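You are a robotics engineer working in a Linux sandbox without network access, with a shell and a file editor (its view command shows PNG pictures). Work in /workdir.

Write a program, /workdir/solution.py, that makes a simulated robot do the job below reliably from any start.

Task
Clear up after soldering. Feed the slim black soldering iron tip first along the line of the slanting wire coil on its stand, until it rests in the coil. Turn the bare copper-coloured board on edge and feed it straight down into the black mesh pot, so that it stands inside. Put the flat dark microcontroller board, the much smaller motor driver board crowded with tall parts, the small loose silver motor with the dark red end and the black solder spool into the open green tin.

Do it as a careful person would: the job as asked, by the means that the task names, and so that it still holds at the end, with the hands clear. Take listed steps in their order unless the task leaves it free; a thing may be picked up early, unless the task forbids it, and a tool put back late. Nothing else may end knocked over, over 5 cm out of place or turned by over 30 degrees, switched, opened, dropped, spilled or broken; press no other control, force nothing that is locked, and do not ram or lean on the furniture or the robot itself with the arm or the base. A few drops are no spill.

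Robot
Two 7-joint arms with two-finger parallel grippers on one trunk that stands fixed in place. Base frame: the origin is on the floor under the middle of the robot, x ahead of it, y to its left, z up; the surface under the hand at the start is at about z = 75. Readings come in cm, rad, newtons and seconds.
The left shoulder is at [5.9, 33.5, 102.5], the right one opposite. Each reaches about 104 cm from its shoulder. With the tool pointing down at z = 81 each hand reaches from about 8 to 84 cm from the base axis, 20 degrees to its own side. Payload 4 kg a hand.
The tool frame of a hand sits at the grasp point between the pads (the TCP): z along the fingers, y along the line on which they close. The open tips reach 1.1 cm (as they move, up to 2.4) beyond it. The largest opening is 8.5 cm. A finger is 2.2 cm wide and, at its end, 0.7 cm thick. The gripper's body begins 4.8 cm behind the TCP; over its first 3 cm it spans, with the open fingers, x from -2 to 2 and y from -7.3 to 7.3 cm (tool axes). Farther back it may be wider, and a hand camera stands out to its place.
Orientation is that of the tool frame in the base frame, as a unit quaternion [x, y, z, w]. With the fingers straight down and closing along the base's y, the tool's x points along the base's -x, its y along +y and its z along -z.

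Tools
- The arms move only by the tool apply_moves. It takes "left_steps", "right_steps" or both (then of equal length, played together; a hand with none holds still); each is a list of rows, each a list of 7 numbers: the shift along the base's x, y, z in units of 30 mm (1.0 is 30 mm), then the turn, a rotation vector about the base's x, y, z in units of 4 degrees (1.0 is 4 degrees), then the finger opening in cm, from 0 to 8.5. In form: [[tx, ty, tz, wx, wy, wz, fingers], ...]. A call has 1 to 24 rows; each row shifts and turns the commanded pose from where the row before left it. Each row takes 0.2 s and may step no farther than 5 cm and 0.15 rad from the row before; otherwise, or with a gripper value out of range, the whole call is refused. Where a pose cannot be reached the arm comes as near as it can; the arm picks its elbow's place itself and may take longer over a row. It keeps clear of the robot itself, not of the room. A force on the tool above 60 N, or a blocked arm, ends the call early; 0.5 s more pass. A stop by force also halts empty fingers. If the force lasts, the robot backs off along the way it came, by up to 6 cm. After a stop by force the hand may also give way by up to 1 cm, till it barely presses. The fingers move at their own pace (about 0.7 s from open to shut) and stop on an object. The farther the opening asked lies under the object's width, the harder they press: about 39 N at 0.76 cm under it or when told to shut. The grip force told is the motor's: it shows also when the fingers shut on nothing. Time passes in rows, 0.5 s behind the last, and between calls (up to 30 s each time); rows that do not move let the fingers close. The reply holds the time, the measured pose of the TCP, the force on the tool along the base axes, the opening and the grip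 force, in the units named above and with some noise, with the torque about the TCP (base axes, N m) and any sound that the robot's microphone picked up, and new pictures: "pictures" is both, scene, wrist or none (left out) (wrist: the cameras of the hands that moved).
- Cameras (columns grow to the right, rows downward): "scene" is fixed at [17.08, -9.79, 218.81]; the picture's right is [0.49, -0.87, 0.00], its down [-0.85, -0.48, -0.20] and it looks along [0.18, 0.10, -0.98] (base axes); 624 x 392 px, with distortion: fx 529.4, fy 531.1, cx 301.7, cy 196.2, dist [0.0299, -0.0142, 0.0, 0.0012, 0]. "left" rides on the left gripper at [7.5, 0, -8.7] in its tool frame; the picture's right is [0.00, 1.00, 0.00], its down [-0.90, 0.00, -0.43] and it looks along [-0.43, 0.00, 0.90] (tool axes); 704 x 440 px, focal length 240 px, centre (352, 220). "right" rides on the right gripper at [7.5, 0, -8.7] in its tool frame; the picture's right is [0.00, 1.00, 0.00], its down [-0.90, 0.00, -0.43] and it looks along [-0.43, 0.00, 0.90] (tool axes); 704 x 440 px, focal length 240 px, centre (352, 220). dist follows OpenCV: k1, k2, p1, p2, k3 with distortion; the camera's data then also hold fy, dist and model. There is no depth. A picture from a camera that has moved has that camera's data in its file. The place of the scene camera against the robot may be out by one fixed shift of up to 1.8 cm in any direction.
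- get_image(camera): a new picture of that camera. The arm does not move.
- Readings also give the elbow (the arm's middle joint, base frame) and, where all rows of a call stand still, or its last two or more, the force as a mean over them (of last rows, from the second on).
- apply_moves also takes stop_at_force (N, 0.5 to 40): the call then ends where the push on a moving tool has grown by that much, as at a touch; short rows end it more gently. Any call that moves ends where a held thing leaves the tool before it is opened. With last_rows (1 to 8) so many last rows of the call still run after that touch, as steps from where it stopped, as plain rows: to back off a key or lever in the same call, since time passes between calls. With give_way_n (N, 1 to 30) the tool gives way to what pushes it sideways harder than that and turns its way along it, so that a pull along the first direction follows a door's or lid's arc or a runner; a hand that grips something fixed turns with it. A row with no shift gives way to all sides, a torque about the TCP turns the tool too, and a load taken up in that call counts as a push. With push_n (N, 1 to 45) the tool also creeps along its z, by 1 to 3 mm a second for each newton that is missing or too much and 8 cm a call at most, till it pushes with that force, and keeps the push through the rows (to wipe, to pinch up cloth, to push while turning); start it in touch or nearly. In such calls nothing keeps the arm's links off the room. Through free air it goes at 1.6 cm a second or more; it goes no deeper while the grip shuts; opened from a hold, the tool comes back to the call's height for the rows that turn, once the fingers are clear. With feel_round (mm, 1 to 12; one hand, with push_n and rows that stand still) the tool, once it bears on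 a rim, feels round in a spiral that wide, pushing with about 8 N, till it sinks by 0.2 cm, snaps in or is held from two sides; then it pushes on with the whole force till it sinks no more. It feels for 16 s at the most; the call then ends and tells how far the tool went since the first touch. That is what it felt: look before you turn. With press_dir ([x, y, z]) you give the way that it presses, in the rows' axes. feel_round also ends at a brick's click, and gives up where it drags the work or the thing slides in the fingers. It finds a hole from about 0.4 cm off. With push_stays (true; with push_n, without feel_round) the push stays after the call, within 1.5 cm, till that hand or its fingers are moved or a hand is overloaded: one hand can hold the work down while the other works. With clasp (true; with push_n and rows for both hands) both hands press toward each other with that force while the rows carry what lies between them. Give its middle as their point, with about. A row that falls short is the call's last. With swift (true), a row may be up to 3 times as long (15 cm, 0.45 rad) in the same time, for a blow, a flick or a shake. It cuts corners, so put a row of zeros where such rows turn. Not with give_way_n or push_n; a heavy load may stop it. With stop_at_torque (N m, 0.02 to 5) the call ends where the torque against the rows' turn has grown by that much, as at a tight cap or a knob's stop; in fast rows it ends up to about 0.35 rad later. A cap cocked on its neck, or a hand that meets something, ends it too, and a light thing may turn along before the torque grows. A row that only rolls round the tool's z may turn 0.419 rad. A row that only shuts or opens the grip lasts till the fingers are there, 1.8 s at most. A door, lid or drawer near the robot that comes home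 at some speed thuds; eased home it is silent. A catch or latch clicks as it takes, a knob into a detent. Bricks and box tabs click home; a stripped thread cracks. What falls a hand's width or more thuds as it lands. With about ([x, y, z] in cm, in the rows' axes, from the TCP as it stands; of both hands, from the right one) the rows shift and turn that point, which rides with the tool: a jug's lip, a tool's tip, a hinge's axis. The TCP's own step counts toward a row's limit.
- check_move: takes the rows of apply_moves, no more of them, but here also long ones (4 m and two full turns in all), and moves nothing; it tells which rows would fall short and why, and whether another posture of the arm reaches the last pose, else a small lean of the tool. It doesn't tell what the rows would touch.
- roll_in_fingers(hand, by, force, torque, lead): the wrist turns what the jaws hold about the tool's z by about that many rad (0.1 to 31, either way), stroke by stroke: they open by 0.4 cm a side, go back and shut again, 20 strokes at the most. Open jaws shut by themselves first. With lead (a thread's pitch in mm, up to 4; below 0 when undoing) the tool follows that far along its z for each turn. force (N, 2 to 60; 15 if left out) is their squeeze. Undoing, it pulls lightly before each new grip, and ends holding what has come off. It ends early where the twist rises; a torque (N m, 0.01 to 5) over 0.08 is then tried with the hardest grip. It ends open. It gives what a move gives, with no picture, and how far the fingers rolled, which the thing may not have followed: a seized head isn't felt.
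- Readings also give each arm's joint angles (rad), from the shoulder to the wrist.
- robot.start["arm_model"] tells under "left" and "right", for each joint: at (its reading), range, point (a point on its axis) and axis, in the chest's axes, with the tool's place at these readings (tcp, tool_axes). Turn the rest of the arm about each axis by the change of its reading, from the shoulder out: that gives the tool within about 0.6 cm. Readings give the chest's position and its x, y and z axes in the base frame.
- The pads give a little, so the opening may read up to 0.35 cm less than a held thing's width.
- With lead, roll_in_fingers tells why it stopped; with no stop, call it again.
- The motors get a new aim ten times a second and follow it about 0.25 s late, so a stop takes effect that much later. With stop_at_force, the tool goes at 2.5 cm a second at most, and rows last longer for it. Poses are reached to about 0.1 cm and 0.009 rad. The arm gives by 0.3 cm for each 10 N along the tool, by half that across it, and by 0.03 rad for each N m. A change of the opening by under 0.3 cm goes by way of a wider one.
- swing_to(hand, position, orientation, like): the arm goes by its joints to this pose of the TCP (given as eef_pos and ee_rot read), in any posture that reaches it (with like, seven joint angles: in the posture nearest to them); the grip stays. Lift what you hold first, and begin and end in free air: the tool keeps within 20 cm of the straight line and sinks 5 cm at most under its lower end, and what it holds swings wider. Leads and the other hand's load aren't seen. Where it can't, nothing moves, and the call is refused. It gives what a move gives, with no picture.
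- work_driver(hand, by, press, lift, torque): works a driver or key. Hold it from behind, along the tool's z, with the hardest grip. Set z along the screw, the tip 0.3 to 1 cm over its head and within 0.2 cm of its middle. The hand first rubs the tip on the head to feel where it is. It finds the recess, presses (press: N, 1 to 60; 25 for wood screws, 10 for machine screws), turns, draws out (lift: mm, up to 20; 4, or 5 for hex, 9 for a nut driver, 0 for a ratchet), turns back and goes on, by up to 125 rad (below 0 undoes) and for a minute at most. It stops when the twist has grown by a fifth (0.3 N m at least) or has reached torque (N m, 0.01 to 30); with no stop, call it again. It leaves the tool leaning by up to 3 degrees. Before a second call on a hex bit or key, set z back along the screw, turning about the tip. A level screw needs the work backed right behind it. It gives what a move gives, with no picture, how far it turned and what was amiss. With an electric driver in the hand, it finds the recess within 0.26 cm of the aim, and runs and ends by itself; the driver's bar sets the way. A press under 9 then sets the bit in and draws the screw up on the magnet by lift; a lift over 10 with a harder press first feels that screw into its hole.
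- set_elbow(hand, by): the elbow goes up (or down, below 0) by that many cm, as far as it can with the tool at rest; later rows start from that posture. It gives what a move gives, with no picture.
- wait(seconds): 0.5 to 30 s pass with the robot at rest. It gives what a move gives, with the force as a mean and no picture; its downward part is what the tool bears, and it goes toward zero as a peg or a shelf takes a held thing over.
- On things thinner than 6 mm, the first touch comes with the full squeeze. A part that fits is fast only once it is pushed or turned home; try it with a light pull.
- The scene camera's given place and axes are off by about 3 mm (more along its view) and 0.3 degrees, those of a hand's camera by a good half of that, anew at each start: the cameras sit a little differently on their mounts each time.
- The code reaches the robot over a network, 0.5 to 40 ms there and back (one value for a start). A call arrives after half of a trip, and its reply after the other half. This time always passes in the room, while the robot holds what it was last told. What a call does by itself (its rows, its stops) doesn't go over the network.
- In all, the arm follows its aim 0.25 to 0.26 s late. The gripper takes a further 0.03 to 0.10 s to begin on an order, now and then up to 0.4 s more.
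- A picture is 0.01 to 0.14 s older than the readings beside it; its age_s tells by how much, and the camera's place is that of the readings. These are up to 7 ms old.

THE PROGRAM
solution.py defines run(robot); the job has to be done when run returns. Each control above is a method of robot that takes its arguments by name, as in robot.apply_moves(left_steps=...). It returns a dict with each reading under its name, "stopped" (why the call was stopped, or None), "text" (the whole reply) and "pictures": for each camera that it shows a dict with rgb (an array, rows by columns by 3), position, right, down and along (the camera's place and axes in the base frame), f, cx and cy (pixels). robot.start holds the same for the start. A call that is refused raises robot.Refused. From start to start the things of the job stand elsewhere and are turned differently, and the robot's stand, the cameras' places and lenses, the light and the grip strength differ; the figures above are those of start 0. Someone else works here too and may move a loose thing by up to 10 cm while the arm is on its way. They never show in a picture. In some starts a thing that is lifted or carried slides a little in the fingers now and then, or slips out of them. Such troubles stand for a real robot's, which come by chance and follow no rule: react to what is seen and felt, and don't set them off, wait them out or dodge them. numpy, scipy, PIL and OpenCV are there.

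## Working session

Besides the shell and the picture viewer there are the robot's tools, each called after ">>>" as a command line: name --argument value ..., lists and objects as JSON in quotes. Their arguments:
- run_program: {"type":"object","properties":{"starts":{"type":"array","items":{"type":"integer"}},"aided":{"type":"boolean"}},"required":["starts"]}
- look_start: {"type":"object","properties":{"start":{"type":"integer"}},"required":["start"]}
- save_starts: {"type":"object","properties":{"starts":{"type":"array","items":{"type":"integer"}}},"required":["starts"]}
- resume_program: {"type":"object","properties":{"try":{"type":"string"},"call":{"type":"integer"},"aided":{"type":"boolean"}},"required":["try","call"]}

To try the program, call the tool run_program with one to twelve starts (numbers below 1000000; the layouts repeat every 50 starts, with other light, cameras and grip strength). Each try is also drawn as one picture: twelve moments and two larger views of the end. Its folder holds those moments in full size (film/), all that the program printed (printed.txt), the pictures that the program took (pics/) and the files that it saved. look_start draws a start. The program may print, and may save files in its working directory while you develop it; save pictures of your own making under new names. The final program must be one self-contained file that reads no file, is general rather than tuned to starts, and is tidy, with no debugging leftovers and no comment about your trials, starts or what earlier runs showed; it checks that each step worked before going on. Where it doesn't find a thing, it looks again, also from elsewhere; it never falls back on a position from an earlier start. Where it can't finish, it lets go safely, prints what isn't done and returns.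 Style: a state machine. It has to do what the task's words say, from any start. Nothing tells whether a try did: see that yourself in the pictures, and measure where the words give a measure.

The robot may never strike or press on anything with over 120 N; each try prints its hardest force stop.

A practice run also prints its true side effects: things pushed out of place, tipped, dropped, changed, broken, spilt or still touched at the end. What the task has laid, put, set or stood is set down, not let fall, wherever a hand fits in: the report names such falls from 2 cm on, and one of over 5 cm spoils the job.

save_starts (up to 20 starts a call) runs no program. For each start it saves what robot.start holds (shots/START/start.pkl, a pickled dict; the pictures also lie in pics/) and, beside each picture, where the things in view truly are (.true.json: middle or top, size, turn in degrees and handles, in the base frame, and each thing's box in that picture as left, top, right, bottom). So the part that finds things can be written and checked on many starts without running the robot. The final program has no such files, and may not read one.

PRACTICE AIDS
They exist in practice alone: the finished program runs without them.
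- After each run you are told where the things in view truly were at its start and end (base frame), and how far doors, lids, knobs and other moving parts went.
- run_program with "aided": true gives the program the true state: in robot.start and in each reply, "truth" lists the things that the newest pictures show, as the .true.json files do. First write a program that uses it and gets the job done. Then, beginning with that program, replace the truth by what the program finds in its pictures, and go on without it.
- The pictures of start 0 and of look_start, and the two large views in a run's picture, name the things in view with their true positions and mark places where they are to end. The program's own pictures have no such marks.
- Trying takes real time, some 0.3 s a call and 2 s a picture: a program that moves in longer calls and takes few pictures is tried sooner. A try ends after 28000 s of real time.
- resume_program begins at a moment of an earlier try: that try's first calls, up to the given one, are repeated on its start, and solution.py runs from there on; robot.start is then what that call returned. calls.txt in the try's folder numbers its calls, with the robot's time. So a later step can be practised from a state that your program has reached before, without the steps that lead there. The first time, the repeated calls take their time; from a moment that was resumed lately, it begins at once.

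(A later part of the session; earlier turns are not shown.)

```bash
cd /workdir && cat src/f_job.py | head -520
```

```text
# ---------------------------------------------------------------- the job

STEPS = ('iron', 'board', *PARTS)
GOALS = {'iron': 'stand', 'board': 'pot', **dict.fromkeys(PARTS, 'tin')}
TRIES = 9                                       # setbacks after which a step is given up
OVERLAP = 1.2                                   # how far the pads reach over the board's faces
SURVEY_ROWS = ((45, 116, 12, (49, 38, 27, 16, 5)),          # camera x, z, pitch and the stops in y
               (56, 116, 14, (0.5, 10.5, 21.5, 32.5, 43.5, 53)),
               (64, 119, 22, (49, 38, 27, 16, 5)))


class Job:
    """The state machine: each state is a method that does its part and returns the next state."""

    def __init__(self, robot):
        readings = dict(robot.start)
        self.robot = robot
        self.hands = self.left, self.right = Hand(robot, 'left', readings), Hand(robot, 'right', readings)
        self.world = World()
        self.done = set()
        self.setbacks = dict.fromkeys(('survey', *STEPS), 0)
        self.step = 'survey'                    # the step that is under way
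        self.subject = None                     # the thing that is being moved for it
        self.hand = self.left                   # the hand that moves it
        self.roll = 0.0                         # of the left hand about the coil's line
        self.lost = None                        # where a thing was when it left the fingers
        self.set_aside = set()
        self.blind_spots = []                   # poses from which a thing didn't show although it was there
        self.reviews = 0

    def run(self, state=None):
        state = state or self.survey
        while state:
            try:
                state = state()
            except (Trouble, self.robot.Refused) as trouble:
                print(f'{self.step}: {trouble}')
                self.setbacks[self.step] += 1
                if isinstance(trouble, Dropped):
                    self.lost = trouble.match
                state = self.recover if self.setbacks[self.step] < TRIES + 4 else self.finish

    # ------------------------------------------------------------ moving and looking

    def other(self, hand):
        return self.right if hand is self.left else self.left

    def reach(self, hand, goal):
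        """Goes to a goal if there is a clear way to it; tells whether there was."""
        route = self.world.route(hand, goal, self.other(hand))
        if route:
            hand.move(*route)
        return bool(route)

    def travel(self, hand, goal):
        self.first_reached(hand, [goal])

    def first_reached(self, hand, options, goal_of=lambda option: option):
        """Goes to the goal of the first option to which there is a clear way, and returns that option."""
        if hand.winding > (1.35 if hand.load else 1):
            self.unwind(hand)
        barred = []
        for option in options:
            goal = goal_of(option)
            if not any(goal.resembles(other, 4.5) for other in barred):
                if self.reach(hand, goal):
                    return option
                barred.append(goal)
                if len(barred) == 6:
                    break
        if hand.winding > 1:
            self.unwind(hand)
        raise NoWay(f'no clear way for the {hand.side} hand')

    def unwind(self, hand):
        """Brings the arm back into its usual posture, high above everything."""
        here = hand.pose
        high = perch(here.p[1])
        goals = high, Pose(high.p, pointing_down(hand.azimuth(here))), here.shifted((high.p[2] - here.p[2]) * UP)
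        if any(self.reach(hand, goal) for goal in goals):
            hand.swing(high)

    def park(self, hand):
        if hand.pose.gap(hand.home)[0] > 2:
            self.travel(hand, hand.home)

    def begin(self, hand):
        """Gives the bench to one hand."""
        self.park(self.other(hand))
        self.hand = hand

    def nearer_hand(self, point):
        return self.left if point[1] > -12 else self.right

    def look_at(self, hand, point, distance, azimuth):
        self.first_reached(hand, self.world.look_poses(hand, point, distance, azimuth))
        return hand.look()

    def inspect(self, hand, match, azimuths=()):
        """Close pictures of the place where a thing should be."""
        rise, distance = {'tin': (2, 25), 'pot': (9.8, 18), 'iron': (0, 22)}.get(match.model.name, (1, 20))
        point = np.array([*match.pose.p[:2], BENCH + rise])
        return [self.look_at(hand, point, distance, azimuth) for azimuth in [*azimuths] or [hand.azimuth(hand.pose)]]

    def scan(self, hand, stops):
        """Pictures from high above, where nothing is in the way."""
        views = []
        for x, y, z, pitch in stops:
            R = pointing_down(0, pitch)
            pose = Pose(np.array([x, y, z], float) - R @ CAMERA.p, R)
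            if views:
                hand.move(pose)
            else:
                self.travel(hand, pose)
            views.append(hand.look())
        return views

    def scan_bench(self):
        views = {}
        for hand in self.hands:
            self.begin(hand)
            views[hand] = self.scan(hand, [(x, y * hand.sign, z, pitch) for x, z, pitch, ys in SURVEY_ROWS for y in ys])
        return views

    def verify(self, name, candidates, hand=None):
        """Goes through the likely places of a thing, and looks closely at each until it is found."""
        for candidate in candidates:
            looker = hand or self.nearer_hand(candidate.pose.p)
            self.begin(looker)
            if any(self.world.look_poses(looker, candidate.pose.p, 20, 0)):
                match = self.world.spot(name, self.inspect(looker, candidate, (-35, 35)), candidate.pose.p, 3)
                if match and match.sure:
                    self.world.things[name] = match
                    return True
        return False

    def seek(self, name, around, hand):
        """Looks for a thing that isn't where it was: round that place, then over the whole bench."""
        x, y = np.clip(around[0], 48, 62), np.clip(around[1] * hand.sign, -4, 42) * hand.sign
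        self.begin(hand)
        views = self.scan(hand, [(x - 4, y - 8, 116, 12), (x - 4, y + 8, 116, 12), (x + 2, y, 117, 20)])
        area = (*np.maximum(around[:2] - 25, WORK_AREA[:2]), *np.minimum(around[:2] + 25, WORK_AREA[2:]))
        if not self.verify(name, self.world.candidates(name, Evidence(views, area, 6), 4), hand if hand.load else None):
            self.seek_everywhere(name)

    def seek_everywhere(self, name):
        if any(hand.load for hand in self.hands):
            raise Trouble(f'the {name} is not where it was')
        evidence = Evidence(sum(self.scan_bench().values(), []), WORK_AREA, 6)
        if not self.verify(name, self.world.candidates(name, evidence, 4)):
            self.setbacks[self.step] += 2
            raise Trouble(f'the {name} is not to be found')

    def sighted(self, name, views):
        """Finds a thing again in new pictures; tells how far it is from where it was thought to be, or None."""
        known = self.world.things[name]
        for radius in (2.5, 14):
            match = self.world.spot(name, views, known.pose.p, radius)
            if match and match.odds >= (0.85 if match.model is known.model and match.pose.gap(known.pose)[0] < 0.5 else 1):
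                return self.world.update(match)
        return None

    def follow(self, hand, name, views):
        """Like sighted, but looks from elsewhere if the thing doesn't show in these pictures."""
        moved = self.sighted(name, views) if views else None
        if moved is None:
            self.withdraw(hand, 4)
            moved = self.sighted(name, self.inspect(hand, self.world.things[name], hand.azimuth(hand.pose) * 0.6 + np.array([-30, 30])))
        if moved is None:
            self.seek(name, self.world.things[name].pose.p, hand)
            self.begin(hand)
        return np.inf if moved is None else moved

    def stays(self, hand, name):
        """Whether a thing is still where it was. If that isn't plain from here, it is first looked at from elsewhere."""
        here, view, known = hand.pose, hand.look(), self.world.things[name]
        moved = self.sighted(name, [view]) if unit(view.pose.p - known.pose.p)[2] > 0.67 else None
        if moved is not None and not 0.8 < moved < 2.0:
            return moved <= 0.8
        self.world.things[name] = known
        if any(here.resembles(pose, 7) for pose in self.blind_spots):
            return True
        if self.follow(hand, name, []) < 0.8:
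            self.blind_spots.append(here)
        return False

    def locate(self, hand, name, azimuths=()):
        """Looks closely at a thing until it is found where it was expected."""
        for _ in range(4):
            if self.follow(hand, name, self.inspect(hand, self.world.things[name], azimuths)) < 1.5:
                return
        raise Trouble(f'the {name} is not to be pinned down')

    def in_place(self, name, view):
        """Whether a thing still shows where it was, if only in part."""
        match = self.world.things[name]
        again = refined(match, [view], 12, stiffness=0.4)
        turned = np.radians(wrap(again.pose.yaw - match.pose.yaw)) * match.model.radius
        return again.sure and np.hypot(again.pose.gap(match.pose)[0], turned) < 0.55

    def coil_shift(self, view):
        """How far the coil stands from where it is thought to be, or None if it doesn't show there."""
        coil, board = coil_pose(self.world.things['stand'].pose, 1.69, -2.42, 0), self.world.things.get('board')
        if board and view.pose.local(board.pose.p)[2] > 6:                  # its copper would pass for the coil's brass
            view.hide(view.past_fingers, board.pose.apply(corners(bounds(board.model))), 4)
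        sight = Sight(view, coil.p)
        shift, score = sight.shift(COIL_MARKS, sight.facing(coil))
        return shift if score > 0.3 and abs(shift @ coil.R[:, 1]) < 0.7 and np.linalg.norm(shift) < 1.15 else None

    def iron_rests(self):
        """Looks whether the iron's handle stands out of the coil."""
        self.begin(self.left)
        for azimuth in (10, -40, 60):
            views = self.inspect(self.left, self.world.things['stand'], [azimuth])
            match = self.world.spot('stand', views, self.world.things['stand'].pose.p, 12)
            if match and match.sure:
                self.world.update(match)
            seated = self.world.seated_iron()
            sight = Sight(views[0], seated.pose.p)
            if sight.shift(HANDLE_MARKS, sight.facing(seated.pose))[1] > 0.45:
                self.world.things['iron'] = seated
                return True
        return False

    def board_lean(self):
        """Looks into the pot; tells how far the board leans in it, or None if it isn't there."""
        self.begin(self.right)
        views = self.inspect(self.right, self.world.things['pot'], (-50, 10, 60))
        self.follow(self.right, 'pot', views)
        pot = self.world.things['pot'].pose
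        sights = [Sight(view, pot.p + 4 * UP) for view in views]

        def score(v):
            return np.mean([sight.score(SHADED_BOARD_MARKS, leaning_board(pot, 20 * v[0], v[1])) for sight in sights])

        best, top = climb(score, np.array(max(itertools.product(np.arange(0, 18, 0.75), np.arange(-2.7, 2.7, 0.6)), key=score)), 0.2)
        return float(np.degrees(np.arccos(leaning_board(pot, 20 * best[0], best[1]).R[2, 1]))) if top > 0.2 else None

    def lie_in_tin(self, hand, names):
        """Looks into the tin; tells which of these things show in it."""
        self.begin(hand)
        views = self.inspect(hand, self.world.things['tin'])
        before = self.world.things['tin'].pose
        if self.follow(hand, 'tin', views) > 1.5:
            moved = self.world.things['tin'].pose @ before.inverse()
            self.world.things |= {name: replace(self.world.things[name], pose=moved @ self.world.things[name].pose) for name in names}
            views = self.inspect(hand, self.world.things['tin'])
        shown = set()
        for name in names:
            place = self.world.things[name].pose.p
            match = self.world.spot(name, views, place, 3.5)
            if match and match.sure and self.world.in_tin(match.pose.p):
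                self.world.update(match)
                shown.add(name)
            elif self.world.covered(place, views):
                shown.add(name)
        return shown

    # ------------------------------------------------------------ picking up and setting down

    def approach(self, hand, name, options):
        """Brings the hand just before a thing, for the best of the grasps that `options` yields; returns that grasp."""
        def hover(grasp):
            hand.aim = grasp.opening
            return (self.world.things[name].pose @ grasp.tool).back(HOVER)

        self.begin(hand)
        for _ in range(5):
            grasp = self.first_reached(hand, options(), hover)
            if not self.stays(hand, name):
                continue
            tool = self.world.things[name].pose @ grasp.tool
            if not hand.can_follow([tool]):
                self.world.failed += [(hand, tool)] * 4
                continue
            hand.move(tool.back(4.5))
            if self.stays(hand, name):
                return grasp
        raise Trouble(f'the {name} does not stay put')

    def pick(self, hand, name, options):
        """Takes a thing and lifts it."""
        grasp = self.approach(hand, name, options)
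        match = self.world.things[name]
        tool = match.pose @ grasp.tool
        self.world.failed.append((hand, tool))
        hand.settle(tool.back(4.5))
        blocked = hand.creep(tool.back(0.7), step=0.5, guard=3.0)
        if not blocked:
            hand.settle(tool.back(0.7))
            hand.creep(tool.back(-2 * grasp.press), step=0.1, guard=2.0)
        if blocked or hand.pose.p[2] > tool.p[2] + 0.45:
            raise Trouble(f'the fingers met something beside the {name}')
        if grasp.press:
            hand.glide(hand.pose.shifted(-grasp.press * UP))
        hand.fingers(grasp.width - grasp.slack - 0.8)
        if abs(hand.width - grasp.width + 0.05) > grasp.slack:
            hand.fingers(grasp.opening)
            raise Trouble(f'the fingers missed the {name}')
        self.world.failed.pop()
        tool = hand.pose
        held = tool @ grasp.tool.inverse()
        offset = match.pose.p - held.p
        held = standing(*(held.p + offset - tool.R[:, 1] * (offset @ tool.R[:, 1]))[:2], held.yaw, match.pose.p[2])
        hand.load, hand.aim = Load(match.model, tool.inverse() @ held, hand.width), 0.0
        del self.world.things[name]
        height = (HIGH if self.world.in_tin(match.pose.p) else LOW) - BENCH
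        hand.glide(self.world.lift(self.world.obstacles(), tool, hand.load, height), step=1.0)

    def set_down(self, hand, place):
        """Lowers the load onto a place from above it, lets go and draws back; tells whether the way down was free."""
        load = hand.load
        tool = place @ load.pose.inverse()
        above = tool.shifted((hand.pose.p[2] - tool.p[2]) * UP)
        hand.settle(above)
        if not hand.creep(tool.shifted(1.0 * UP), step=0.5, guard=2.5):
            hand.creep(tool.shifted((BENCH - 0.6 - place.p[2]) * UP), step=0.15, guard=2.0)
        if hand.pose.p[2] > tool.p[2] + 1.5:
            hand.glide(above)
            return False
        hand.let_go(RELEASE)
        self.world.things[load.model.name] = Match(load.model, place, 1.0)
        self.withdraw(hand, HOVER)
        return True

    def withdraw(self, hand, distance):
        """Takes the hand out from among the things, along the fingers or straight up."""
        obstacles, tool = self.world.obstacles(), hand.pose
        ways = [-tool.R[:, 2], UP]
        rooms = [sum(min(obstacles.room(tool.shifted(way * d), hand.width, hand.load), 1) for d in np.linspace(0.5, distance, 10))
                 - 5 * np.isinf(hand.strain(tool.shifted(way * distance))) for way in ways]
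        hand.glide(tool.shifted(ways[int(rooms[1] > rooms[0] + 0.3)] * distance), step=1.5)

    @staticmethod
    def above(hand, place, height):
        return (place @ hand.load.pose.inverse()).shifted((height - place.p[2]) * UP)

    def go_above(self, hand, places):
        """Brings the load over the first of these places on the bench that can be reached, and returns that place."""
        self.begin(hand)
        return self.first_reached(hand, places, lambda place: self.above(hand, place, LOW))

    def lower_and_leave(self, hand):
        """Lowers the load just as it is held until it bears on something, and lets go of it."""
        hand.creep(hand.pose.shifted((BENCH - 0.5 - lowest_point(hand.pose, hand.width, hand.load)) * UP), step=0.3, guard=2.0)
        self.lost = Match(hand.load.model, hand.pose @ hand.load.pose, 0.0)
        hand.let_go(1.2)
        self.withdraw(hand, HOVER)

    # ------------------------------------------------------------ ways to do each step

    def ways(self, name, hands):
        """The ways to take a thing on to its goal, as (cost, (hand, grasp)), the best first."""
        world, match, judged = self.world, self.world.things[name], {}

        def onward(way):
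            hand, grasp = way
            load = load_of(match, grasp)
            if name == 'iron':
                return min(world.feed_cost(hand, load, roll) for roll in (0, 15, -15))
            if name == 'board':
                return 0.0 if grasp.width < 6 else np.inf
            kind = hand.side, round(grasp.width, 1), *np.round(grasp.tool.R[2], 2)
            if kind not in judged:
                judged[kind] = next(world.tin_places(hand, load), None)
            return max(judged[kind][0] - 2.0, 0.0) if judged[kind] else np.inf

        hands = [hand for hand in hands if name in PARTS or hand is self.left]
        return cheapest_first(itertools.islice(world.picks(hands, match, world.obstacles(without=[name])), 60), onward)

    def take(self, hand, name):
        self.pick(hand, name, lambda: (grasp for _, (_, grasp) in self.ways(name, [hand])))

    def handy(self, match):
        """Whether the left hand takes a thing from this place with ease."""
        name = match.model.name
        picks = self.world.picks([self.left], match, self.world.obstacles(without=[name]))
        return any(name != 'board' or grasp.width < 6 for _, (_, grasp) in itertools.takewhile(lambda way: way[0] < 1.5, picks))

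    def handy_places(self, hand, load, near):
        places = itertools.islice(self.world.bench_places(hand, load, near), 100)
        return (place for place in places if self.handy(Match(load.model, place, 1.0)))

    def aside_ways(self, name, hands):
        """The ways to take a thing to a handy place, as (hand, grasp), the best first."""
        match = self.world.things[name]
        picks = itertools.islice(self.world.picks(hands, match, self.world.obstacles(without=[name])), 5)
        return (way for _, way in picks if any(self.handy_places(way[0], load_of(match, way[1]), match.pose.p)))

    def shut_in_by_iron(self):
        """A thing that could hardly be taken once the iron's handle stands out over it."""
        for name in STEPS[1:]:
            match = self.world.things.get(name)
            if match and name not in self.set_aside | self.done and match.pose.gap(self.world.things['stand'].pose)[0] < 16:
                later = self.world.obstacles(without=STEPS, extra=[self.world.seated_iron()])
                costs = [next(self.world.picks(self.hands, match, obstacles), (np.inf,))[0]
                         for obstacles in (self.world.obstacles(without=[name]), later)]
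                if costs[1] > max(costs[0] + 1.5, 3.0):
                    return name
        return None

    def calibrate(self, hand, point):
        self.begin(hand)
        views = [self.look_at(hand, point, distance, azimuth - 20 * hand.sign)
                 for distance, azimuth in ((27, -70), (20, -20), (27, 30), (20, 90))]
        mount, matched = calibrate(views, point)
        if matched > 30:
            hand.mount = mount

    # ------------------------------------------------------------ states

    def survey(self):
        """Finds the things and the clutter round them, and how the cameras sit."""
        for hand in self.hands:
            hand.aim = 0.3
            hand.untwist(110)
            hand.swing(perch(hand.home.p[1]))
        views = self.scan_bench()
        for hand in self.hands:
            hand.bench_colour = bench_colour(views[hand])
            for view in views[hand]:
                view.correct(hand.mount, hand.bench_colour)
        everything = sum(views.values(), [])
        self.world = World()
        self.world.survey(everything)
        for hand, name in ((self.right, 'board'), (self.left, 'stand')):
            if name in self.world.things:
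                self.calibrate(hand, self.world.things[name].pose.p)
                for view in views[hand]:
                    view.correct(hand.mount, hand.bench_colour)
        evidence = Evidence(everything, WORK_AREA, 6)
        for name in THINGS:
            match = self.world.things.get(name)
            if match:
                match = self.world.things[name] = refined(match, everything, 6, thorough=True)
                if match.sure or self.verify(name, [match]):
                    continue
            if not self.verify(name, self.world.candidates(name, evidence, 4)):
                self.world.things.pop(name, None)
        return self.choose

    def choose(self):
        """Takes up the first step that is still open, or what has to be moved for it."""
        things, self.blind_spots = self.world.things, []
        waiting = [s for s in STEPS if s not in self.done and self.setbacks[s] < TRIES]
        if not waiting:
            return self.review
        self.step = self.subject = waiting[0]
        for name in (self.step, GOALS[self.step]):
            if name not in things:
                self.seek_everywhere(name)
        if self.step == 'iron':
            self.subject = self.shut_in_by_iron()
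            if self.subject:
                return self.move_aside
        for name in waiting if self.step in PARTS else waiting[:1]:
            way = next(self.ways(name, self.hands), None) if name in things else None
            if way and (way[0] < 6 + self.setbacks[self.step] or name in self.set_aside or self.handy(things[name])):
                self.step, self.subject, self.hand = name, name, way[1][0]
                return {'iron': self.take_iron, 'board': self.take_board}.get(name, self.take_part)
        match = things[self.step]
        if self.step in PARTS and self.world.in_tin(match.pose.p):
            self.done.add(self.step)
            return self.choose
        neighbours = sorted((n for n in waiting[1:] if n in things and things[n].pose.gap(match.pose)[0] < 13),
                            key=lambda n: things[n].pose.gap(match.pose)[0])
        for name in (self.step, *neighbours):
            if name not in self.set_aside and any(self.aside_ways(name, self.hands)):
                self.subject = name
                return self.move_aside
        self.set_aside.clear()
        self.world.failed.clear()
        raise Trouble('no grasp has room')

    def move_aside(self):
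        """Puts a thing on a bare place of the bench, to clear the way or to pass it across."""
        name = self.subject
        self.set_aside.add(name)
        hand = next(self.aside_ways(name, self.hands), (None,))[0]
        if hand:
            self.pick(hand, name, lambda: (grasp for _, grasp in self.aside_ways(name, [hand])))
            place = self.go_above(hand, self.handy_places(hand, hand.load, (hand.pose @ hand.load.pose).p))
            if not self.set_down(hand, place):
                self.world.free_spots = self.world.free_spots[np.hypot(*(self.world.free_spots - place.p[:2]).T) > 4]
                raise Trouble(f'the {name} met something on its way down')
            self.locate(hand, name)
        return self.choose

    def take_iron(self):
        self.begin(self.left)
        self.locate(self.left, 'stand', (-60, 0, 60))
        self.take(self.left, 'iron')
        return self.aim_iron

    def aim_iron(self):
        """Brings the tip before the coil's mouth, and makes sure that both are where they are thought to be."""
        hand, confirmed = self.left, False
        for _ in range(4):
            stand = self.world.things['stand']
            rolls = by_cost((self.world.feed_cost(hand, hand.load, roll), roll) for roll in (0, 15, -15, 30, -30))

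            def tool(roll, back=1.5):
                iron = coil_pose(stand.pose, *BEFORE_COIL, roll=roll)
                return iron.shifted(-back * iron.R[:, 0]) @ hand.load.pose.inverse()

            self.roll = self.first_reached(hand, (roll for _, roll in rolls), tool)
            hand.creep(tool(self.roll, 0), step=0.4, guard=3.0)
            shift = self.coil_shift(hand.look())
            if shift is not None:
                across = stand.pose.R[:, 1]
                self.world.things['stand'] = replace(stand, pose=stand.pose.shifted(across * (shift @ across)))
            if shift is not None or confirmed:
                return self.feed_iron
            hand.glide(tool(self.roll))
            self.locate(hand, 'stand', (45, 110))
            confirmed = stand.pose.resembles(self.world.things['stand'].pose, 0.7)
        raise Trouble('the stand does not stay put')
```

```bash
cd /workdir && sed -n 520,720p src/f_job.py
```

```text
    def feed_iron(self):
        """Feeds the iron into the coil, which its handle fills closely.

        Held a little flatter than the coil, the tip draws the light stand into line and the lower side of the
        shoulder enters first. Then the iron is straightened and goes down to its seat.
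        """
        hand, stand = self.left, self.world.things['stand']

        def go(*keys, side=0.0, step=0.3, guard=4.0):
            tools = [coil_pose(stand.pose, *key, side, self.roll) @ hand.load.pose.inverse() for key in keys]
            return hand.creep(*tools, step=step, guard=guard)

        def where():
            """How far the shoulder is ahead of, beside and above the coil's mouth."""
            return (stand.pose.local((hand.pose @ hand.load.pose).apply(SHOULDER)) - COIL_MOUTH) * (-1, 1, 1)

        def draw_out(*keys):
            ahead, side, rise = where()
            go((ahead - 0.75 * max(0.4 - rise, 0), max(rise, 0.4), 2.2), side=side)
            go(*keys)

        entered = not go(BEFORE_COIL, (-1.4, 2.0, 2), (-0.85, 1.2, 9))
        for side in (0, 0.15, -0.15, 0) if entered else ():
            go((0.55, 0.1, 9), (1.15, -0.8, 9), side=side, step=0.12, guard=3.0)
            ahead, _, rise = where()
            stopped = go((ahead - 0.07, rise + 0.1, 9), (ahead - 0.07, rise + 0.1, 2.2), (ahead + 0.75 * (rise + 3.2), -3.2, 2.2),
                         side=side, step=0.15, guard=3.0)
            ahead, side, rise = where()
            if rise < -1.7 and stopped:
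                drift = stand.pose.R @ (SEATED[0] - ahead + 0.75 * (SEATED[1] - rise), side, 0)
                self.world.things['stand'] = replace(stand, pose=stand.pose.shifted(drift))
                return self.leave_iron
            if rise < -1.7:
                break
            draw_out((-2.25, 1.2, 9), (-0.85, 1.2, 9))
        ahead = where()[0] + 0.75 * where()[2]
        draw_out((ahead - 0.9, 1.2, 2.2), (ahead - 3.4, 4.5, 2.2))
        raise Trouble('the iron does not go into the coil')

    def leave_iron(self):
        hand = self.left
        hand.let_go(1.2)
        self.world.things['iron'] = self.world.seated_iron()
        hand.glide(hand.pose.back(7))
        if not self.iron_rests():
            raise Dropped(self.world.things.pop('iron'))
        self.done.add('iron')
        return self.choose

    def take_board(self):
        self.take(self.left, 'board')
        return self.hand_over

    def hand_over(self):
        """Passes the board to the right hand, which takes it by its faces and so can stand it on edge."""
        left, right, model = self.left, self.right, self.left.load.model
        right.aim = 2.0
        self.first_reached(left, self.world.meetings(left, right, OVERLAP))
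        board = left.pose @ left.load.pose
        taker = taking_pose(board, np.sign(board.R[2, 1]), OVERLAP)
        self.world.failed.append((right, taker))
        self.travel(right, taker.back(7))
        right.move(taker.back(3))
        right.settle(taker.back(3))
        if right.creep(taker, step=0.5, guard=3.0):
            raise Trouble('the right hand met the board')
        right.settle(taker)
        right.fingers(0)
        if right.width < SHUT:
            right.fingers(2.0)
            raise Trouble('the right hand missed the board')
        self.world.failed.pop()
        right.load = Load(model, right.pose.inverse() @ board, right.width)
        left.let_go(1.5)
        left.glide(left.pose.back(6), step=1.5)
        return self.feed_board

    def feed_board(self):
        """Feeds the board down into the pot, and leaves it close to the wall, where it stands too steeply to slide."""
        hand = self.right
        self.begin(hand)
        for _ in range(4):
            way = self.first_reached(hand, self.world.pot_ways(hand), lambda w: pot_poses(self.world.things['pot'].pose, hand.load, *w)[0])
            if self.stays(hand, 'pot'):
                break
        else:
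            raise Trouble('the pot does not stay put')
        over, inside, footed, tipped = pot_poses(self.world.things['pot'].pose, hand.load, *way)
        hand.settle(over.back(-0.5))
        if not hand.creep(inside, step=0.5, guard=2.0):
            hand.settle(inside)
            hand.creep(footed, footed.shifted(-2.0 * UP), step=0.15, guard=2.0)
        if hand.pose.p[2] > footed.p[2] + 0.6:
            hand.glide(Pose(over.p, hand.pose.R), step=0.8)
            raise Trouble('the board met something on its way into the pot')
        hand.let_go(0.64)
        hand.glide(tipped, step=0.25)
        hand.glide(tipped.back(1.2), step=0.3)
        hand.glide(tipped.back(2.5), tipped.back(2.5).shifted(5 * UP))
        return self.check_board

    def check_board(self):
        lean = self.board_lean()
        if lean is None:
            raise Dropped(Match(model_of('board'), self.world.things['pot'].pose, 0.0))
        if lean < 35:
            self.done.add('board')
        else:
            print('The board has slid down in the pot, out of the reach of the fingers.')
            self.setbacks['board'] = TRIES
        return self.choose

    def take_part(self):
        self.take(self.hand, self.subject)
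        return self.place_part

    def place_part(self):
        hand, confirmed = self.hand, False
        for caution in (0.4, 1.0, 2.5):
            tin = self.world.things['tin'].pose
            places = self.world.tin_places(hand, hand.load, caution)
            _, place = self.first_reached(hand, places, lambda found: self.above(hand, found[1], HIGH))
            if (confirmed or self.in_place('tin', hand.look())) and self.set_down(hand, place):
                return self.check_part
            self.locate(hand, 'tin')
            confirmed = tin.resembles(self.world.things['tin'].pose, 1.0)
        raise Trouble(f'the {self.subject} finds no way down into the tin')

    def check_part(self):
        if not self.lie_in_tin(self.hand, [self.subject]):
            raise Dropped(self.world.things.pop(self.subject))
        self.done.add(self.subject)
        return self.choose

    def recover(self):
        """Draws the hands back and puts down what they hold, so that a step can begin anew."""
        for hand in sorted(self.hands, key=lambda hand: bool(hand.load)):
            if lowest_point(hand.pose, hand.width, hand.load) < LOW - 0.5 or not hand.load and hand.pose.p[2] < BENCH + 20:
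                self.withdraw(hand, 6)
        if self.right.load and self.right.load.model.name == 'board' and self.right.load.width < 0.3:
            return self.feed_board
        for hand in self.hands:
            if hand.load:
                with contextlib.suppress(NoWay):
                    self.go_above(hand, self.world.bench_places(hand, hand.load, hand.pose.p))
                self.lower_and_leave(hand)
        return self.find_lost if self.lost else self.survey if self.step == 'survey' else self.choose

    def find_lost(self):
        """Looks for what has left the fingers, first in its goal if it was close to that."""
        name, place = self.lost.model.name, self.lost.pose.p
        goal = self.world.things.get(GOALS[name])
        self.lost = None
        self.set_aside.discard(name)
        self.world.fallen.add(name)
        if goal and np.linalg.norm((goal.pose.p - place)[:2]) < 8:
            if name == 'iron' and self.iron_rests():
                self.done.add(name)
                return self.choose
            if name == 'board' and self.board_lean() is not None:
                return self.check_board
        self.seek(name, place, self.hand)
        return self.choose

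    def review(self):
        """Looks once more at all that has been done, and takes up again what doesn't hold."""
        self.reviews += 1
        parts = [name for name in PARTS if name in self.done]
        undone = set(parts) - self.lie_in_tin(self.left, parts) if parts else set()
        if 'iron' in self.done and not self.iron_rests():
            undone.add('iron')
        for name in undone:
            self.done.remove(name)
            del self.world.things[name]
        return self.choose if undone and self.reviews < 3 else self.finish

    def finish(self):
        for hand in self.hands:
            try:
                if hand.load:
                    self.lower_and_leave(hand)
                self.park(hand)
            except (Trouble, self.robot.Refused) as trouble:
                print(trouble)
        left_over = [step for step in STEPS if step not in self.done]
        print('Not done: ' + ', '.join(left_over) if left_over else 'All done.')


def run(robot):
    Job(robot).run()
```

```bash
cd /workdir && cat src/e_world.py
```

```text
# ---------------------------------------------------------------- what is known, and planning

PARTS = ('controller', 'spool', 'driver', 'motor')          # what goes into the tin, the largest first
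THINGS = ('tin', 'pot', 'stand', 'board', 'iron', 'motor', 'spool', 'controller', 'driver')     # the plainest first
HOVER = 10.0                                    # a grasp begins this far back along the fingers
LOW, HIGH = BENCH + 4.0, BENCH + 6.3            # a carried thing's underside over the bench, and over the tin
RELEASE = 0.6                                   # how far the fingers open to let a thing go
BEFORE_COIL = (-2.15, 3.05, 0.0)                # ahead, rise and tilt of the iron, see coil_pose
SEATED = (1.8, -2.4, 3.0)
SLOTS = {'controller': (-4.4, 0.6), 'spool': (5.3, 0.0), 'driver': (1.6, 3.6), 'motor': (1.4, 3.4)}     # on either side of the tin's long axis


def model_of(name):
    return next(model for model in MODELS if model.name == name)


def crowding(room):
    """What it costs to pass something this closely."""
    return np.where(room < 0.1, np.inf, 2.5 * np.maximum(0.0, 1.3 - room) ** 2)


def coil_pose(stand, ahead, rise, tilt, side=0.0, roll=0.0):
    """The iron with its shoulder this far ahead of, above and beside the coil's mouth, and flatter than the coil by `tilt`."""
    top = turn(COIL_AXIS, roll) @ np.cross(COIL_AXIS, [0, 1, 0])
    R = turn([0, 1, 0], tilt) @ np.column_stack([-COIL_AXIS, np.cross(top, -COIL_AXIS), top])
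    return stand @ Pose(COIL_MOUTH + (-ahead, side, rise) - R @ SHOULDER, R)


def leaning_board(pot, azimuth, foot):
    """The board in the pot with its foot this far off the middle, leaning on the wall on that side."""
    reach = np.sqrt(POT_RADIUS ** 2 - 2.5 ** 2)
    lean = np.arcsin((reach - np.clip(foot, -reach, reach)) / 6.6)
    up, across = heading(azimuth) * np.sin(lean) + UP * np.cos(lean), heading(azimuth + 90)
    middle = np.array([*pot.p[:2], POT_FLOOR]) + foot * heading(azimuth) + 3.3 * up
    return Pose(middle, np.column_stack([across, up, np.cross(across, up)]))


def pot_poses(pot, load, azimuth, side):
    """The hand's way with the board: over the pot, down in it, the foot set off the middle, and the top tipped to the wall."""
    upright = pointing_down(azimuth)
    toward = side * upright[:, 1]
    foot = np.array([np.clip(load.pose.p[0], -0.4, 0.4), 0, load.pose.apply(corners(bounds(load.model)))[:, 2].max()])

    def hand(point, offset, z, lean):
        R = turn(np.cross(toward, UP), lean) @ upright
        return Pose(np.array([*pot.p[:2], z]) + offset * toward - R @ point, R)

    return (hand(foot, 0.2, POT_RIM + 1.5, 0), hand(foot, 0.2, POT_FLOOR + 2.5, 0), hand(foot, 1.0, POT_FLOOR + 0.8, 4.5),
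            hand([0, 0, tip_reach(0.8)], 1.75, POT_FLOOR + 6.15, 13.5))


def way_stations(hand, start, goal):
    """Poses by which a way between two others may go."""
    top = max(start.p[2], goal.p[2])
    places = [start.p, goal.p, *((*end.p[:2], top + rise) for end in (start, goal) for rise in (0, 1, 3, 6, 10, 15)),
              *itertools.product((42, 52), hand.sign * np.array([8, 20, 34]), (top, top + 5, top + 11))]
    if hand.load:
        across = heading(bearing(goal.p - start.p) + 90)
        shares = np.linspace(0, 1, min(int(start.gap(goal)[0] / 4), 7) + 2)
        for share, side in itertools.product(shares, (-8, -4, 0, 4, 8)):
            x, y, _ = start.p + share * (goal.p - start.p) + side * across
            places += [(x, y, z) for z in (start.p[2], top + 1, top + 5)]
    return [start.back(6), goal.back(6), *(Pose(place, R) for place in np.unique(places, axis=0) for R in (start.R, goal.R))]


def load_of(match, grasp):
    return Load(match.model, grasp.tool.inverse(), grasp.width)


class World:
    """Where the things are thought to be, and what the hands can do among them."""

    def __init__(self):
        self.things = {}                        # name -> Match
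        self.clutter = np.zeros((0, 3))         # points on everything else that rises from the bench
        self.litter = np.zeros((0, 2))          # and on the outlines of all else that lies on it
        self.free_spots = np.zeros((0, 2))      # bare places on the bench
        self.front = WORK_AREA[0]               # x of the bench's front edge, as near as the things on it tell
        self.fallen = set()                     # names of the things that may have tumbled
        self.failed = []                        # (hand, tool pose) of grasps that came to nothing

    def obstacles(self, without=(), extra=()):
        return Obstacles([m for name, m in self.things.items() if name not in without] + list(extra), self.clutter)

    def failures(self, hand, tool, within):
        return sum(other is hand and tool.resembles(pose, within) for other, pose in self.failed)

    def in_tin(self, point):
        tin = self.things.get('tin')
        return bool(tin) and bool(np.all(abs(tin.pose.local(point)[:2]) < np.array(tin.model.size[:2]) / 2 - 0.5))

    def floor_at(self, name, point):
        return TIN_FLOOR if name != 'tin' and self.in_tin(point) else BENCH

    def seated_iron(self):
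        return Match(model_of('iron'), coil_pose(self.things['stand'].pose, *SEATED), 1.0)

    def unclaimed(self, name, xs, ys):
        """Tells the places at which no other thing stands that could be taken for a part."""
        points = np.column_stack([np.ravel(xs), np.ravel(ys), np.full(np.size(xs), TIN_FLOOR)])
        free = np.ones(len(points), bool)
        for other, match in self.things.items():
            if other != name and other in (*PARTS, 'stand', 'pot') and name in PARTS:
                free &= solid_distance(match.model, match.pose.local(points)) > 0.6
        return free.reshape(np.shape(xs))

    def plausible(self, match):
        """Whether a match has its place to itself; a tumbled thing counts only where the bench was bare."""
        littered = match.model.tumbled and np.sum(np.hypot(*(self.litter - match.pose.p[:2]).T) < 2.5) >= 40
        return not littered and self.unclaimed(match.model.name, *match.pose.p[:2])

    def matches(self, name, evidence, floor, count, within=lambda xs, ys: True):
        """Matches for a thing in each of the resting positions that it may have."""
        for model in MODELS:
            if model.name == name and (name in self.fallen or not model.tumbled):
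                yield from filter(self.plausible, evidence.search(model, floor, count, lambda *xy: self.unclaimed(name, *xy) & within(*xy)))

    def candidates(self, name, evidence, count):
        """The likely places of a thing, the likeliest first; clutter and the fringes of the work area are less likely."""
        def odds(match):
            return match.odds * min(1, match.seen / 0.8)

        def doubt(match):
            x, y, _ = match.pose.p
            cluttered = np.sum(np.linalg.norm(self.clutter - match.pose.p, axis=1) < 5) > 40
            return 0.4 * max(ramp(x, 74, 88), ramp(abs(y), 58, 68), cluttered)

        likely = [match for match in self.matches(name, evidence, BENCH, count) if odds(match) > 0.5]
        return sorted(likely, key=lambda match: -odds(match) * (1 - doubt(match)))[:count]

    def spot(self, name, views, around, radius):
        """The best match for a thing within this radius."""
        half = radius + model_of(name).radius + 1.5
        evidence = Evidence(views, (*(around[:2] - half), *(around[:2] + half)), 14 if radius < 5 else 8)
        rough = self.matches(name, evidence, self.floor_at(name, around), 1, lambda xs, ys: np.hypot(xs - around[0], ys - around[1]) < radius)
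        found = [evidence.polish(m.model, *m.pose.p[:2], m.pose.yaw, self.floor_at(name, m.pose.p), thorough=True) for m in rough]
        found = [match for match in found if match.seen > 0.45 and self.plausible(match)]
        return max(found, key=lambda match: (match.sure and not match.model.tumbled, match.odds), default=None)

    def covered(self, place, views):
        """Whether something lies on this place of the tin's floor."""
        evidence = Evidence(views, (*(place[:2] - 3), *(place[:2] + 3)), 8)
        plane, points = evidence.plane(TIN_FLOOR + 1), place[:2] + circle(0.8)
        return evidence.grid.sample(plane['green'], points).mean() < 0.6 * evidence.grid.sample(plane['seen'], points).mean()

    def update(self, match):
        """Takes a new sighting; tells how far the thing is from where it was thought to be."""
        old = self.things.get(match.model.name)
        if old is None or old.model is not match.model:
            self.things[match.model.name] = match
            return np.inf
        turned = wrap(match.pose.yaw - old.pose.yaw, match.model.period) if match.model.period else 0.0
        pose = standing(*match.pose.p[:2], old.pose.yaw + turned, match.pose.p[2])
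        self.things[match.model.name] = replace(match, pose=pose)
        return float(np.linalg.norm(pose.p - old.pose.p) + abs(np.radians(turned)) * max(match.model.size) / 2)

    def survey(self, views):
        """Takes the likeliest place of each thing from pictures of the whole bench, and maps the rest."""
        cloud, evidence = stereo_points(views), Evidence(views, WORK_AREA, 6)
        for name in THINGS:
            self.things |= {name: match for match in self.candidates(name, evidence, 3)[:1]}
        if len(self.things) < 3:
            raise Trouble('the things of the job do not show on the bench')
        self.map_clutter(cloud, evidence)

    def map_clutter(self, cloud, evidence):
        """Notes what else is on the bench, and where it is bare."""
        plane = evidence.plane(BENCH + 0.3)
        rows, cols = np.nonzero(np.hypot(plane['edge'], plane['edge45']) > 0.45)
        litter = np.column_stack([evidence.grid.xs[cols], evidence.grid.ys[rows], np.full(len(rows), BENCH)])
        for match in self.things.values():
            cloud = cloud[solid_distance(match.model, match.pose.local(cloud)) > 2.0]
            litter = litter[solid_distance(match.model, match.pose.local(litter)) > 2.0]
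        hull = cv2.convexHull(np.array([m.pose.p[:2] for m in self.things.values()], np.float32))

        def inset(points):
            return np.array([cv2.pointPolygonTest(hull, point, True) for point in points[:, :2].tolist()])

        tree = cKDTree(cloud)
        bodies = connected_components(tree.sparse_distance_matrix(tree, 1.5, output_type='coo_matrix'))[1]
        solid = (tree.query_ball_point(cloud, 3.0, return_length=True) > 20) & (np.bincount(bodies)[bodies] > 120)
        aloft = (cloud[:, 2] > BENCH + 5) & (inset(cloud) < -12)
        propellers = [m.pose.apply(SURFACES[m.model]) for m in evidence.search(model_of('propeller'), count=2) if m.sure]
        self.clutter = np.vstack([cloud[solid | aloft], *propellers])
        self.litter = litter[:, :2]
        self.front = hull[..., 0].min() - 3
        spots = np.mgrid[36.0:72:2, -30:45:2].reshape(2, -1).T
        bare = cKDTree(self.litter).query_ball_point(spots, 4.5, return_length=True) < 12
        self.free_spots = spots[bare & (inset(spots) > 1.0)]

    def brink(self, x, height=0.0):
        """The rough chance that a thing which slips out at this x, and this far above LOW, goes over the bench's front edge."""
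        return np.exp(-np.maximum(x - self.front, 0) / (2 + 0.3 * height))

    def hazard(self, tool, load):
        """What each centimetre of a way counts for: a load should have neither far to fall nor the bench's edge under it."""
        if not load:
            return 1.0
        height = max(lowest_point(tool, load.width, load) - LOW, 0)
        return 1 + 0.5 * height + 40 * self.brink((tool @ load.pose).p[0], height)

    def route(self, hand, goal, other_hand):
        """Waypoints that bring the hand to the goal clear of everything, or None; a best-first search."""
        start, obstacles = hand.pose, Obstacles(self.things.values(), self.clutter, other_hand.body())
        opening = hand.load.width if hand.load else max(hand.width, hand.aim)
        ends = [(pose, obstacles.room(pose, opening, hand.load) - 0.1) for pose in (start, goal)]
        floor = min(LOW, *(lowest_point(pose, opening, hand.load) for pose in (start, goal))) - 0.4

        def toll(poses):
            """What it costs on top to go through these poses; next to the ends, their own room has to do."""
            worst = 0.0
            for pose in poses:
                room = obstacles.room(pose, opening, hand.load)
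                if room < 2.0 and room < min(had + 0.2 * (pose.gap(end) @ np.array([1, 0.15])) for end, had in ends):
                    worst = 80.0 if room > 0.9 else np.inf
                if np.isinf(worst) or lowest_point(pose, opening, hand.load) < floor:
                    return np.inf
            return worst

        nodes = [start, goal, *(pose for pose in way_stations(hand, start, goal) if np.isfinite(hand.strain(pose)))]
        places, axes = np.array([pose.p for pose in nodes]), np.array([pose.R.ravel() for pose in nodes])
        hazards = np.array([self.hazard(pose, hand.load) for pose in nodes])
        efforts = (np.hypot(cdist(places, places), 10 * cdist(axes, axes)) + 3) * (hazards + hazards[:, None]) / 2
        rest = 1.3 * efforts[1] * (np.arange(len(nodes)) != 1)
        queue, settled, refusals = [(0.0, 0.0, [0], True)], set(), 0
        while queue and refusals < 8:
            _, cost, way, judged = heapq.heappop(queue)
            last = way[-1]
            if last in settled:
                continue
            if not judged:
                if np.isinf(toll([nodes[last]])):
                    settled.add(last)
                elif np.isfinite(extra := toll(hand.between(nodes[way[-2]], nodes[last], 1.2, 5))):
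                    heapq.heappush(queue, (cost + extra + rest[last], cost + extra, way, True))
            elif last != 1:
                settled.add(last)
                for k, effort in enumerate(cost + efforts[last]):
                    heapq.heappush(queue, (effort + rest[k], effort, [*way, k], False))
            elif hand.can_follow([nodes[k] for k in way[1:]]):
                return [nodes[k] for k in way[1:]]
            else:
                refusals += 1
        return None

    def look_poses(self, hand, point, distance, azimuth):
        """Poses that put a point in the clear part of the picture, the best first."""
        obstacles, options = self.obstacles(), []
        asides = (0.45, -0.45) if hand.load else (0,)
        for offset, pitch, extra, aside in itertools.product((0, 25, -25, 50, -50, 90, -90), (0, 15, -15, 30, 45), (0, 5, 12), asides):
            R = pointing_down(azimuth + offset, pitch)
            pose = Pose(point - R @ (CAMERA.p + (distance + extra) * unit([-0.16, aside, 1])), R)
            options.append((abs(offset) / 50 + abs(pitch) / 25 + extra / 6 + hand.strain(pose), pose))
        return (pose for _, pose in by_cost(options)
                if obstacles.room(pose, 8.5, hand.load) > 2.0 and lowest_point(pose, 0.0, hand.load) > HIGH - 0.1)

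    @staticmethod
    def lift(obstacles, tool, load, height):
        """The roomier way to raise a thing by this much: straight up or along the fingers."""
        ways = [UP, tool.R[:, 2] / tool.R[2, 2]]
        rooms = [min(obstacles.room(tool.shifted(way * h), load.width, load) for h in np.linspace(1, height, 4)) for way in ways]
        return tool.shifted(ways[int(rooms[1] > rooms[0] + 0.2)] * height)

    def picks(self, hands, match, obstacles):
        """The ways in which these hands can take a thing, as (cost, (hand, grasp)), the best first."""
        def strain(way):
            hand, grasp = way
            tool = match.pose @ grasp.tool
            return hand.strain(tool) + hand.strain(tool.back(HOVER)) + (0.5 if hand.side == 'right' else 0) + self.failures(hand, tool, 4)

        def tightness(way):
            tool, opening = match.pose @ way[1].tool, way[1].opening
            cost = crowding(obstacles.room(tool.back(HOVER), opening) - 0.7)
            return cost + crowding(min(obstacles.room(tool.back(d), opening) for d in (0, 1.5, 3, 6)))

        ways = by_cost((grasp.cost, (hand, grasp)) for hand in hands for grasp in grasps_of(match.model))
        return cheapest_first(cheapest_first(ways, strain), tightness)

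    @staticmethod
    def place_cost(hand, load, place, obstacles):
        """What it takes to lower a load straight down to this place and open the fingers."""
        tool = place @ load.pose.inverse()
        cost = hand.strain(tool) + hand.strain(tool.back(HOVER))
        if np.isinf(cost):
            return cost
        rooms = [obstacles.room(tool.shifted(h * UP), min(load.width + RELEASE, 8.5), load) for h in (0, 2, 4, 6)]
        return cost + 0.1 * crowding(min(rooms))

    def tin_places(self, hand, load, caution=0.4):
        """The free places in the tin for a load, as (cost, pose), the best first; `caution` is the weight of room."""
        tin, obstacles = self.things['tin'].pose, self.obstacles(without=[load.model.name])
        grid, levels = Grid(-24, -22, 24, 22, 5), np.arange(0, 9, 0.25)
        gaps = obstacles.gaps(tin, grid, levels)
        spots = np.mgrid[-6.4:6.5:0.2, -4.4:4.5:0.2].reshape(2, -1).T
        detours = 0.35 * load.model.radius * np.hypot(*(np.array([spots[:, 0], abs(spots[:, 1])]).T - SLOTS[load.model.name]).T)
        for name in PARTS[:PARTS.index(load.model.name)]:
            if name not in self.things or not self.in_tin(self.things[name].pose.p):
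                detours += np.maximum(5 - np.linalg.norm(spots - SLOTS[name], axis=1), 0)
        spots, detours = spots[np.argsort(detours)], np.sort(detours)
        strides = np.array([1, grid.shape[1], grid.shape[0] * grid.shape[1]])
        starts = np.round((spots - grid.origin) * grid.per_cm).astype(int) @ strides[:2]
        bodies = SURFACES[load.model], load.pose.local(finger_points(round(min(load.width + RELEASE, 8.5), 1)))

        def rooms(body, chosen, skip=1):
            cells = np.floor(body * (grid.per_cm, grid.per_cm, 4) + (0.5, 0.5, 0)).astype(int)
            offsets = np.unique(cells[(cells[:, 2] >= 0) & (cells[:, 2] < len(levels))] @ strides)
            return gaps.ravel()[starts[chosen, None] + offsets[::skip]].min(axis=1)

        for rise in (0, 1.5):                   # on the floor, or else with a finger or an edge over the flat controller
            options = []
            for yaw in range(0, 360, 15 if load.model.round else 45):
                lying = standing(0, 0, yaw, TIN_FLOOR - BENCH + rise)
                thing, fingers = map(lying.apply, bodies)
                open_spots = np.flatnonzero(rooms(np.vstack([thing, fingers]), np.arange(len(spots)), 12) > 0.1)[:600]
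                tight = crowding(rooms(thing, open_spots) - 0.1) + 0.5 * crowding(rooms(fingers, open_spots))
                costs = detours[open_spots] + caution * tight + 3 * rise
                options += [(costs[k], tin @ lying.shifted([*spots[open_spots[k]], 0])) for k in np.argsort(costs)[:3]]
            yield from cheapest_first(by_cost(options), lambda place: self.place_cost(hand, load, place, obstacles))

    def bench_places(self, hand, load, near):
        """Bare places on the bench for a load, well away from the other things, the best first."""
        name = load.model.name
        obstacles = self.obstacles(without=[name], extra=[self.seated_iron()] if name != 'iron' and 'stand' in self.things else [])
        gaps = cKDTree(obstacles.points[obstacles.points[:, 2] < BENCH + 14, :2]).query(self.free_spots)[0]
        gaps = gaps - np.hypot(*load.model.size[:2]) / 2
        ranks = np.linalg.norm(self.free_spots - near[:2], axis=1) / 10 + np.maximum(4 - gaps, 0) + 8 * self.brink(self.free_spots[:, 0])
        for k in np.argsort(ranks):
            if gaps[k] > -1.5:
                places = [standing(*self.free_spots[k], yaw) for yaw in range(0, 360, 30)]
                turns = by_cost((hand.pose.gap(place @ load.pose.inverse())[1] / 180, place) for place in places)
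                options = cheapest_first(turns, lambda place: 3 * self.place_cost(hand, load, place, obstacles))
                yield from (place for cost, place in itertools.islice(options, 6) if cost < 3.5)

    def feed_cost(self, hand, load, roll):
        """What it takes to feed the iron into the coil, with the hand rolled about the coil's line."""
        obstacles, stand = self.obstacles(without=['iron', 'stand']), self.things['stand'].pose
        tools = [coil_pose(stand, *key, roll=roll) @ load.pose.inverse()
                 for key in ((2.6, -2.4, 2), (1.1, -0.4, 9), (-0.9, 1.2, 9), (-2.9, 4.1, 0))]
        room = min(obstacles.room(tool, 2.4, load) for tool in [*tools, tools[0].back(4)])
        return abs(roll) / 25 + crowding(room) + sum(hand.strain(tool) for tool in tools) / 2

    def meetings(self, giver, taker, overlap):
        """Poses in which the giving hand can hold the board out to the other: low and far from the bench's edge first."""
        obstacles, options = self.obstacles(), []
        for spot, z, swing in itertools.product(self.free_spots[::2], BENCH + np.array([6.5, 9, 12, 16]), (0, 20, -20)):
            give, take = hand_over_poses(np.array([*spot, z]), swing, giver.load, overlap)
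            strain = giver.strain(give) + giver.strain(give.back(6)) + taker.strain(take) + taker.strain(take.back(7))
            risk = (z - BENCH) / 3 + 15 * self.brink(spot[0], z - LOW) + self.failures(taker, take, 7)
            options.append((risk + strain + abs(swing) / 40 + give.gap(giver.pose)[0] / 30, (give, take)))
        return (give for _, (give, take) in by_cost(options)
                if lowest_point(give, 6.5, giver.load) > BENCH + 1.5
                and min(obstacles.room(give.back(d), 6.5, giver.load) for d in (0, 6)) > 2.5
                and min(obstacles.room(take.back(d), 2.0) for d in (0, 7)) > 2.5)

    def pot_ways(self, hand):
        """The ways to stand the board in the pot, as (azimuth, side), the best first."""
        obstacles, options = self.obstacles(without=['pot']), []
        for way in itertools.product(range(-120, 151, 15), (1, -1)):
            poses = pot_poses(self.things['pot'].pose, hand.load, *way)
            room = min(obstacles.room(pose, 0.8) for pose in poses)
            options.append((abs(way[0]) / 90 + sum(map(hand.strain, poses)) / 2 + float(crowding(room - 0.5)), way))
        return (way for _, way in by_cost(options))


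def hand_over_poses(centre, swing, load, overlap):
    """Both hands' poses with the board between them, its free end raised toward the right."""
    board = load.pose
    end = -np.sign(board.R[:, 1] @ -UP)         # the end that points away from the giving hand's wrist
    toward = turn(UP, swing) @ np.array([0, -np.cos(np.radians(40)), np.sin(np.radians(40))])
    across = unit(np.cross(end * toward, UP))
    R = np.column_stack([across, end * toward, np.cross(across, end * toward)])
    giver = Pose(centre, R) @ board.inverse()
    return giver, taking_pose(giver @ board, end, overlap)


def taking_pose(board, end, overlap):
    """The pose that takes one end of the board by its faces."""
    z = -end * board.R[:, 1]
    x = board.R[:, 0] * np.sign(board.R[0, 0])
    return Pose(board.apply([0, 0, 0.08]) - z * (3.3 - overlap + tip_reach(0.16)), np.column_stack([x, np.cross(z, x), z]))
```

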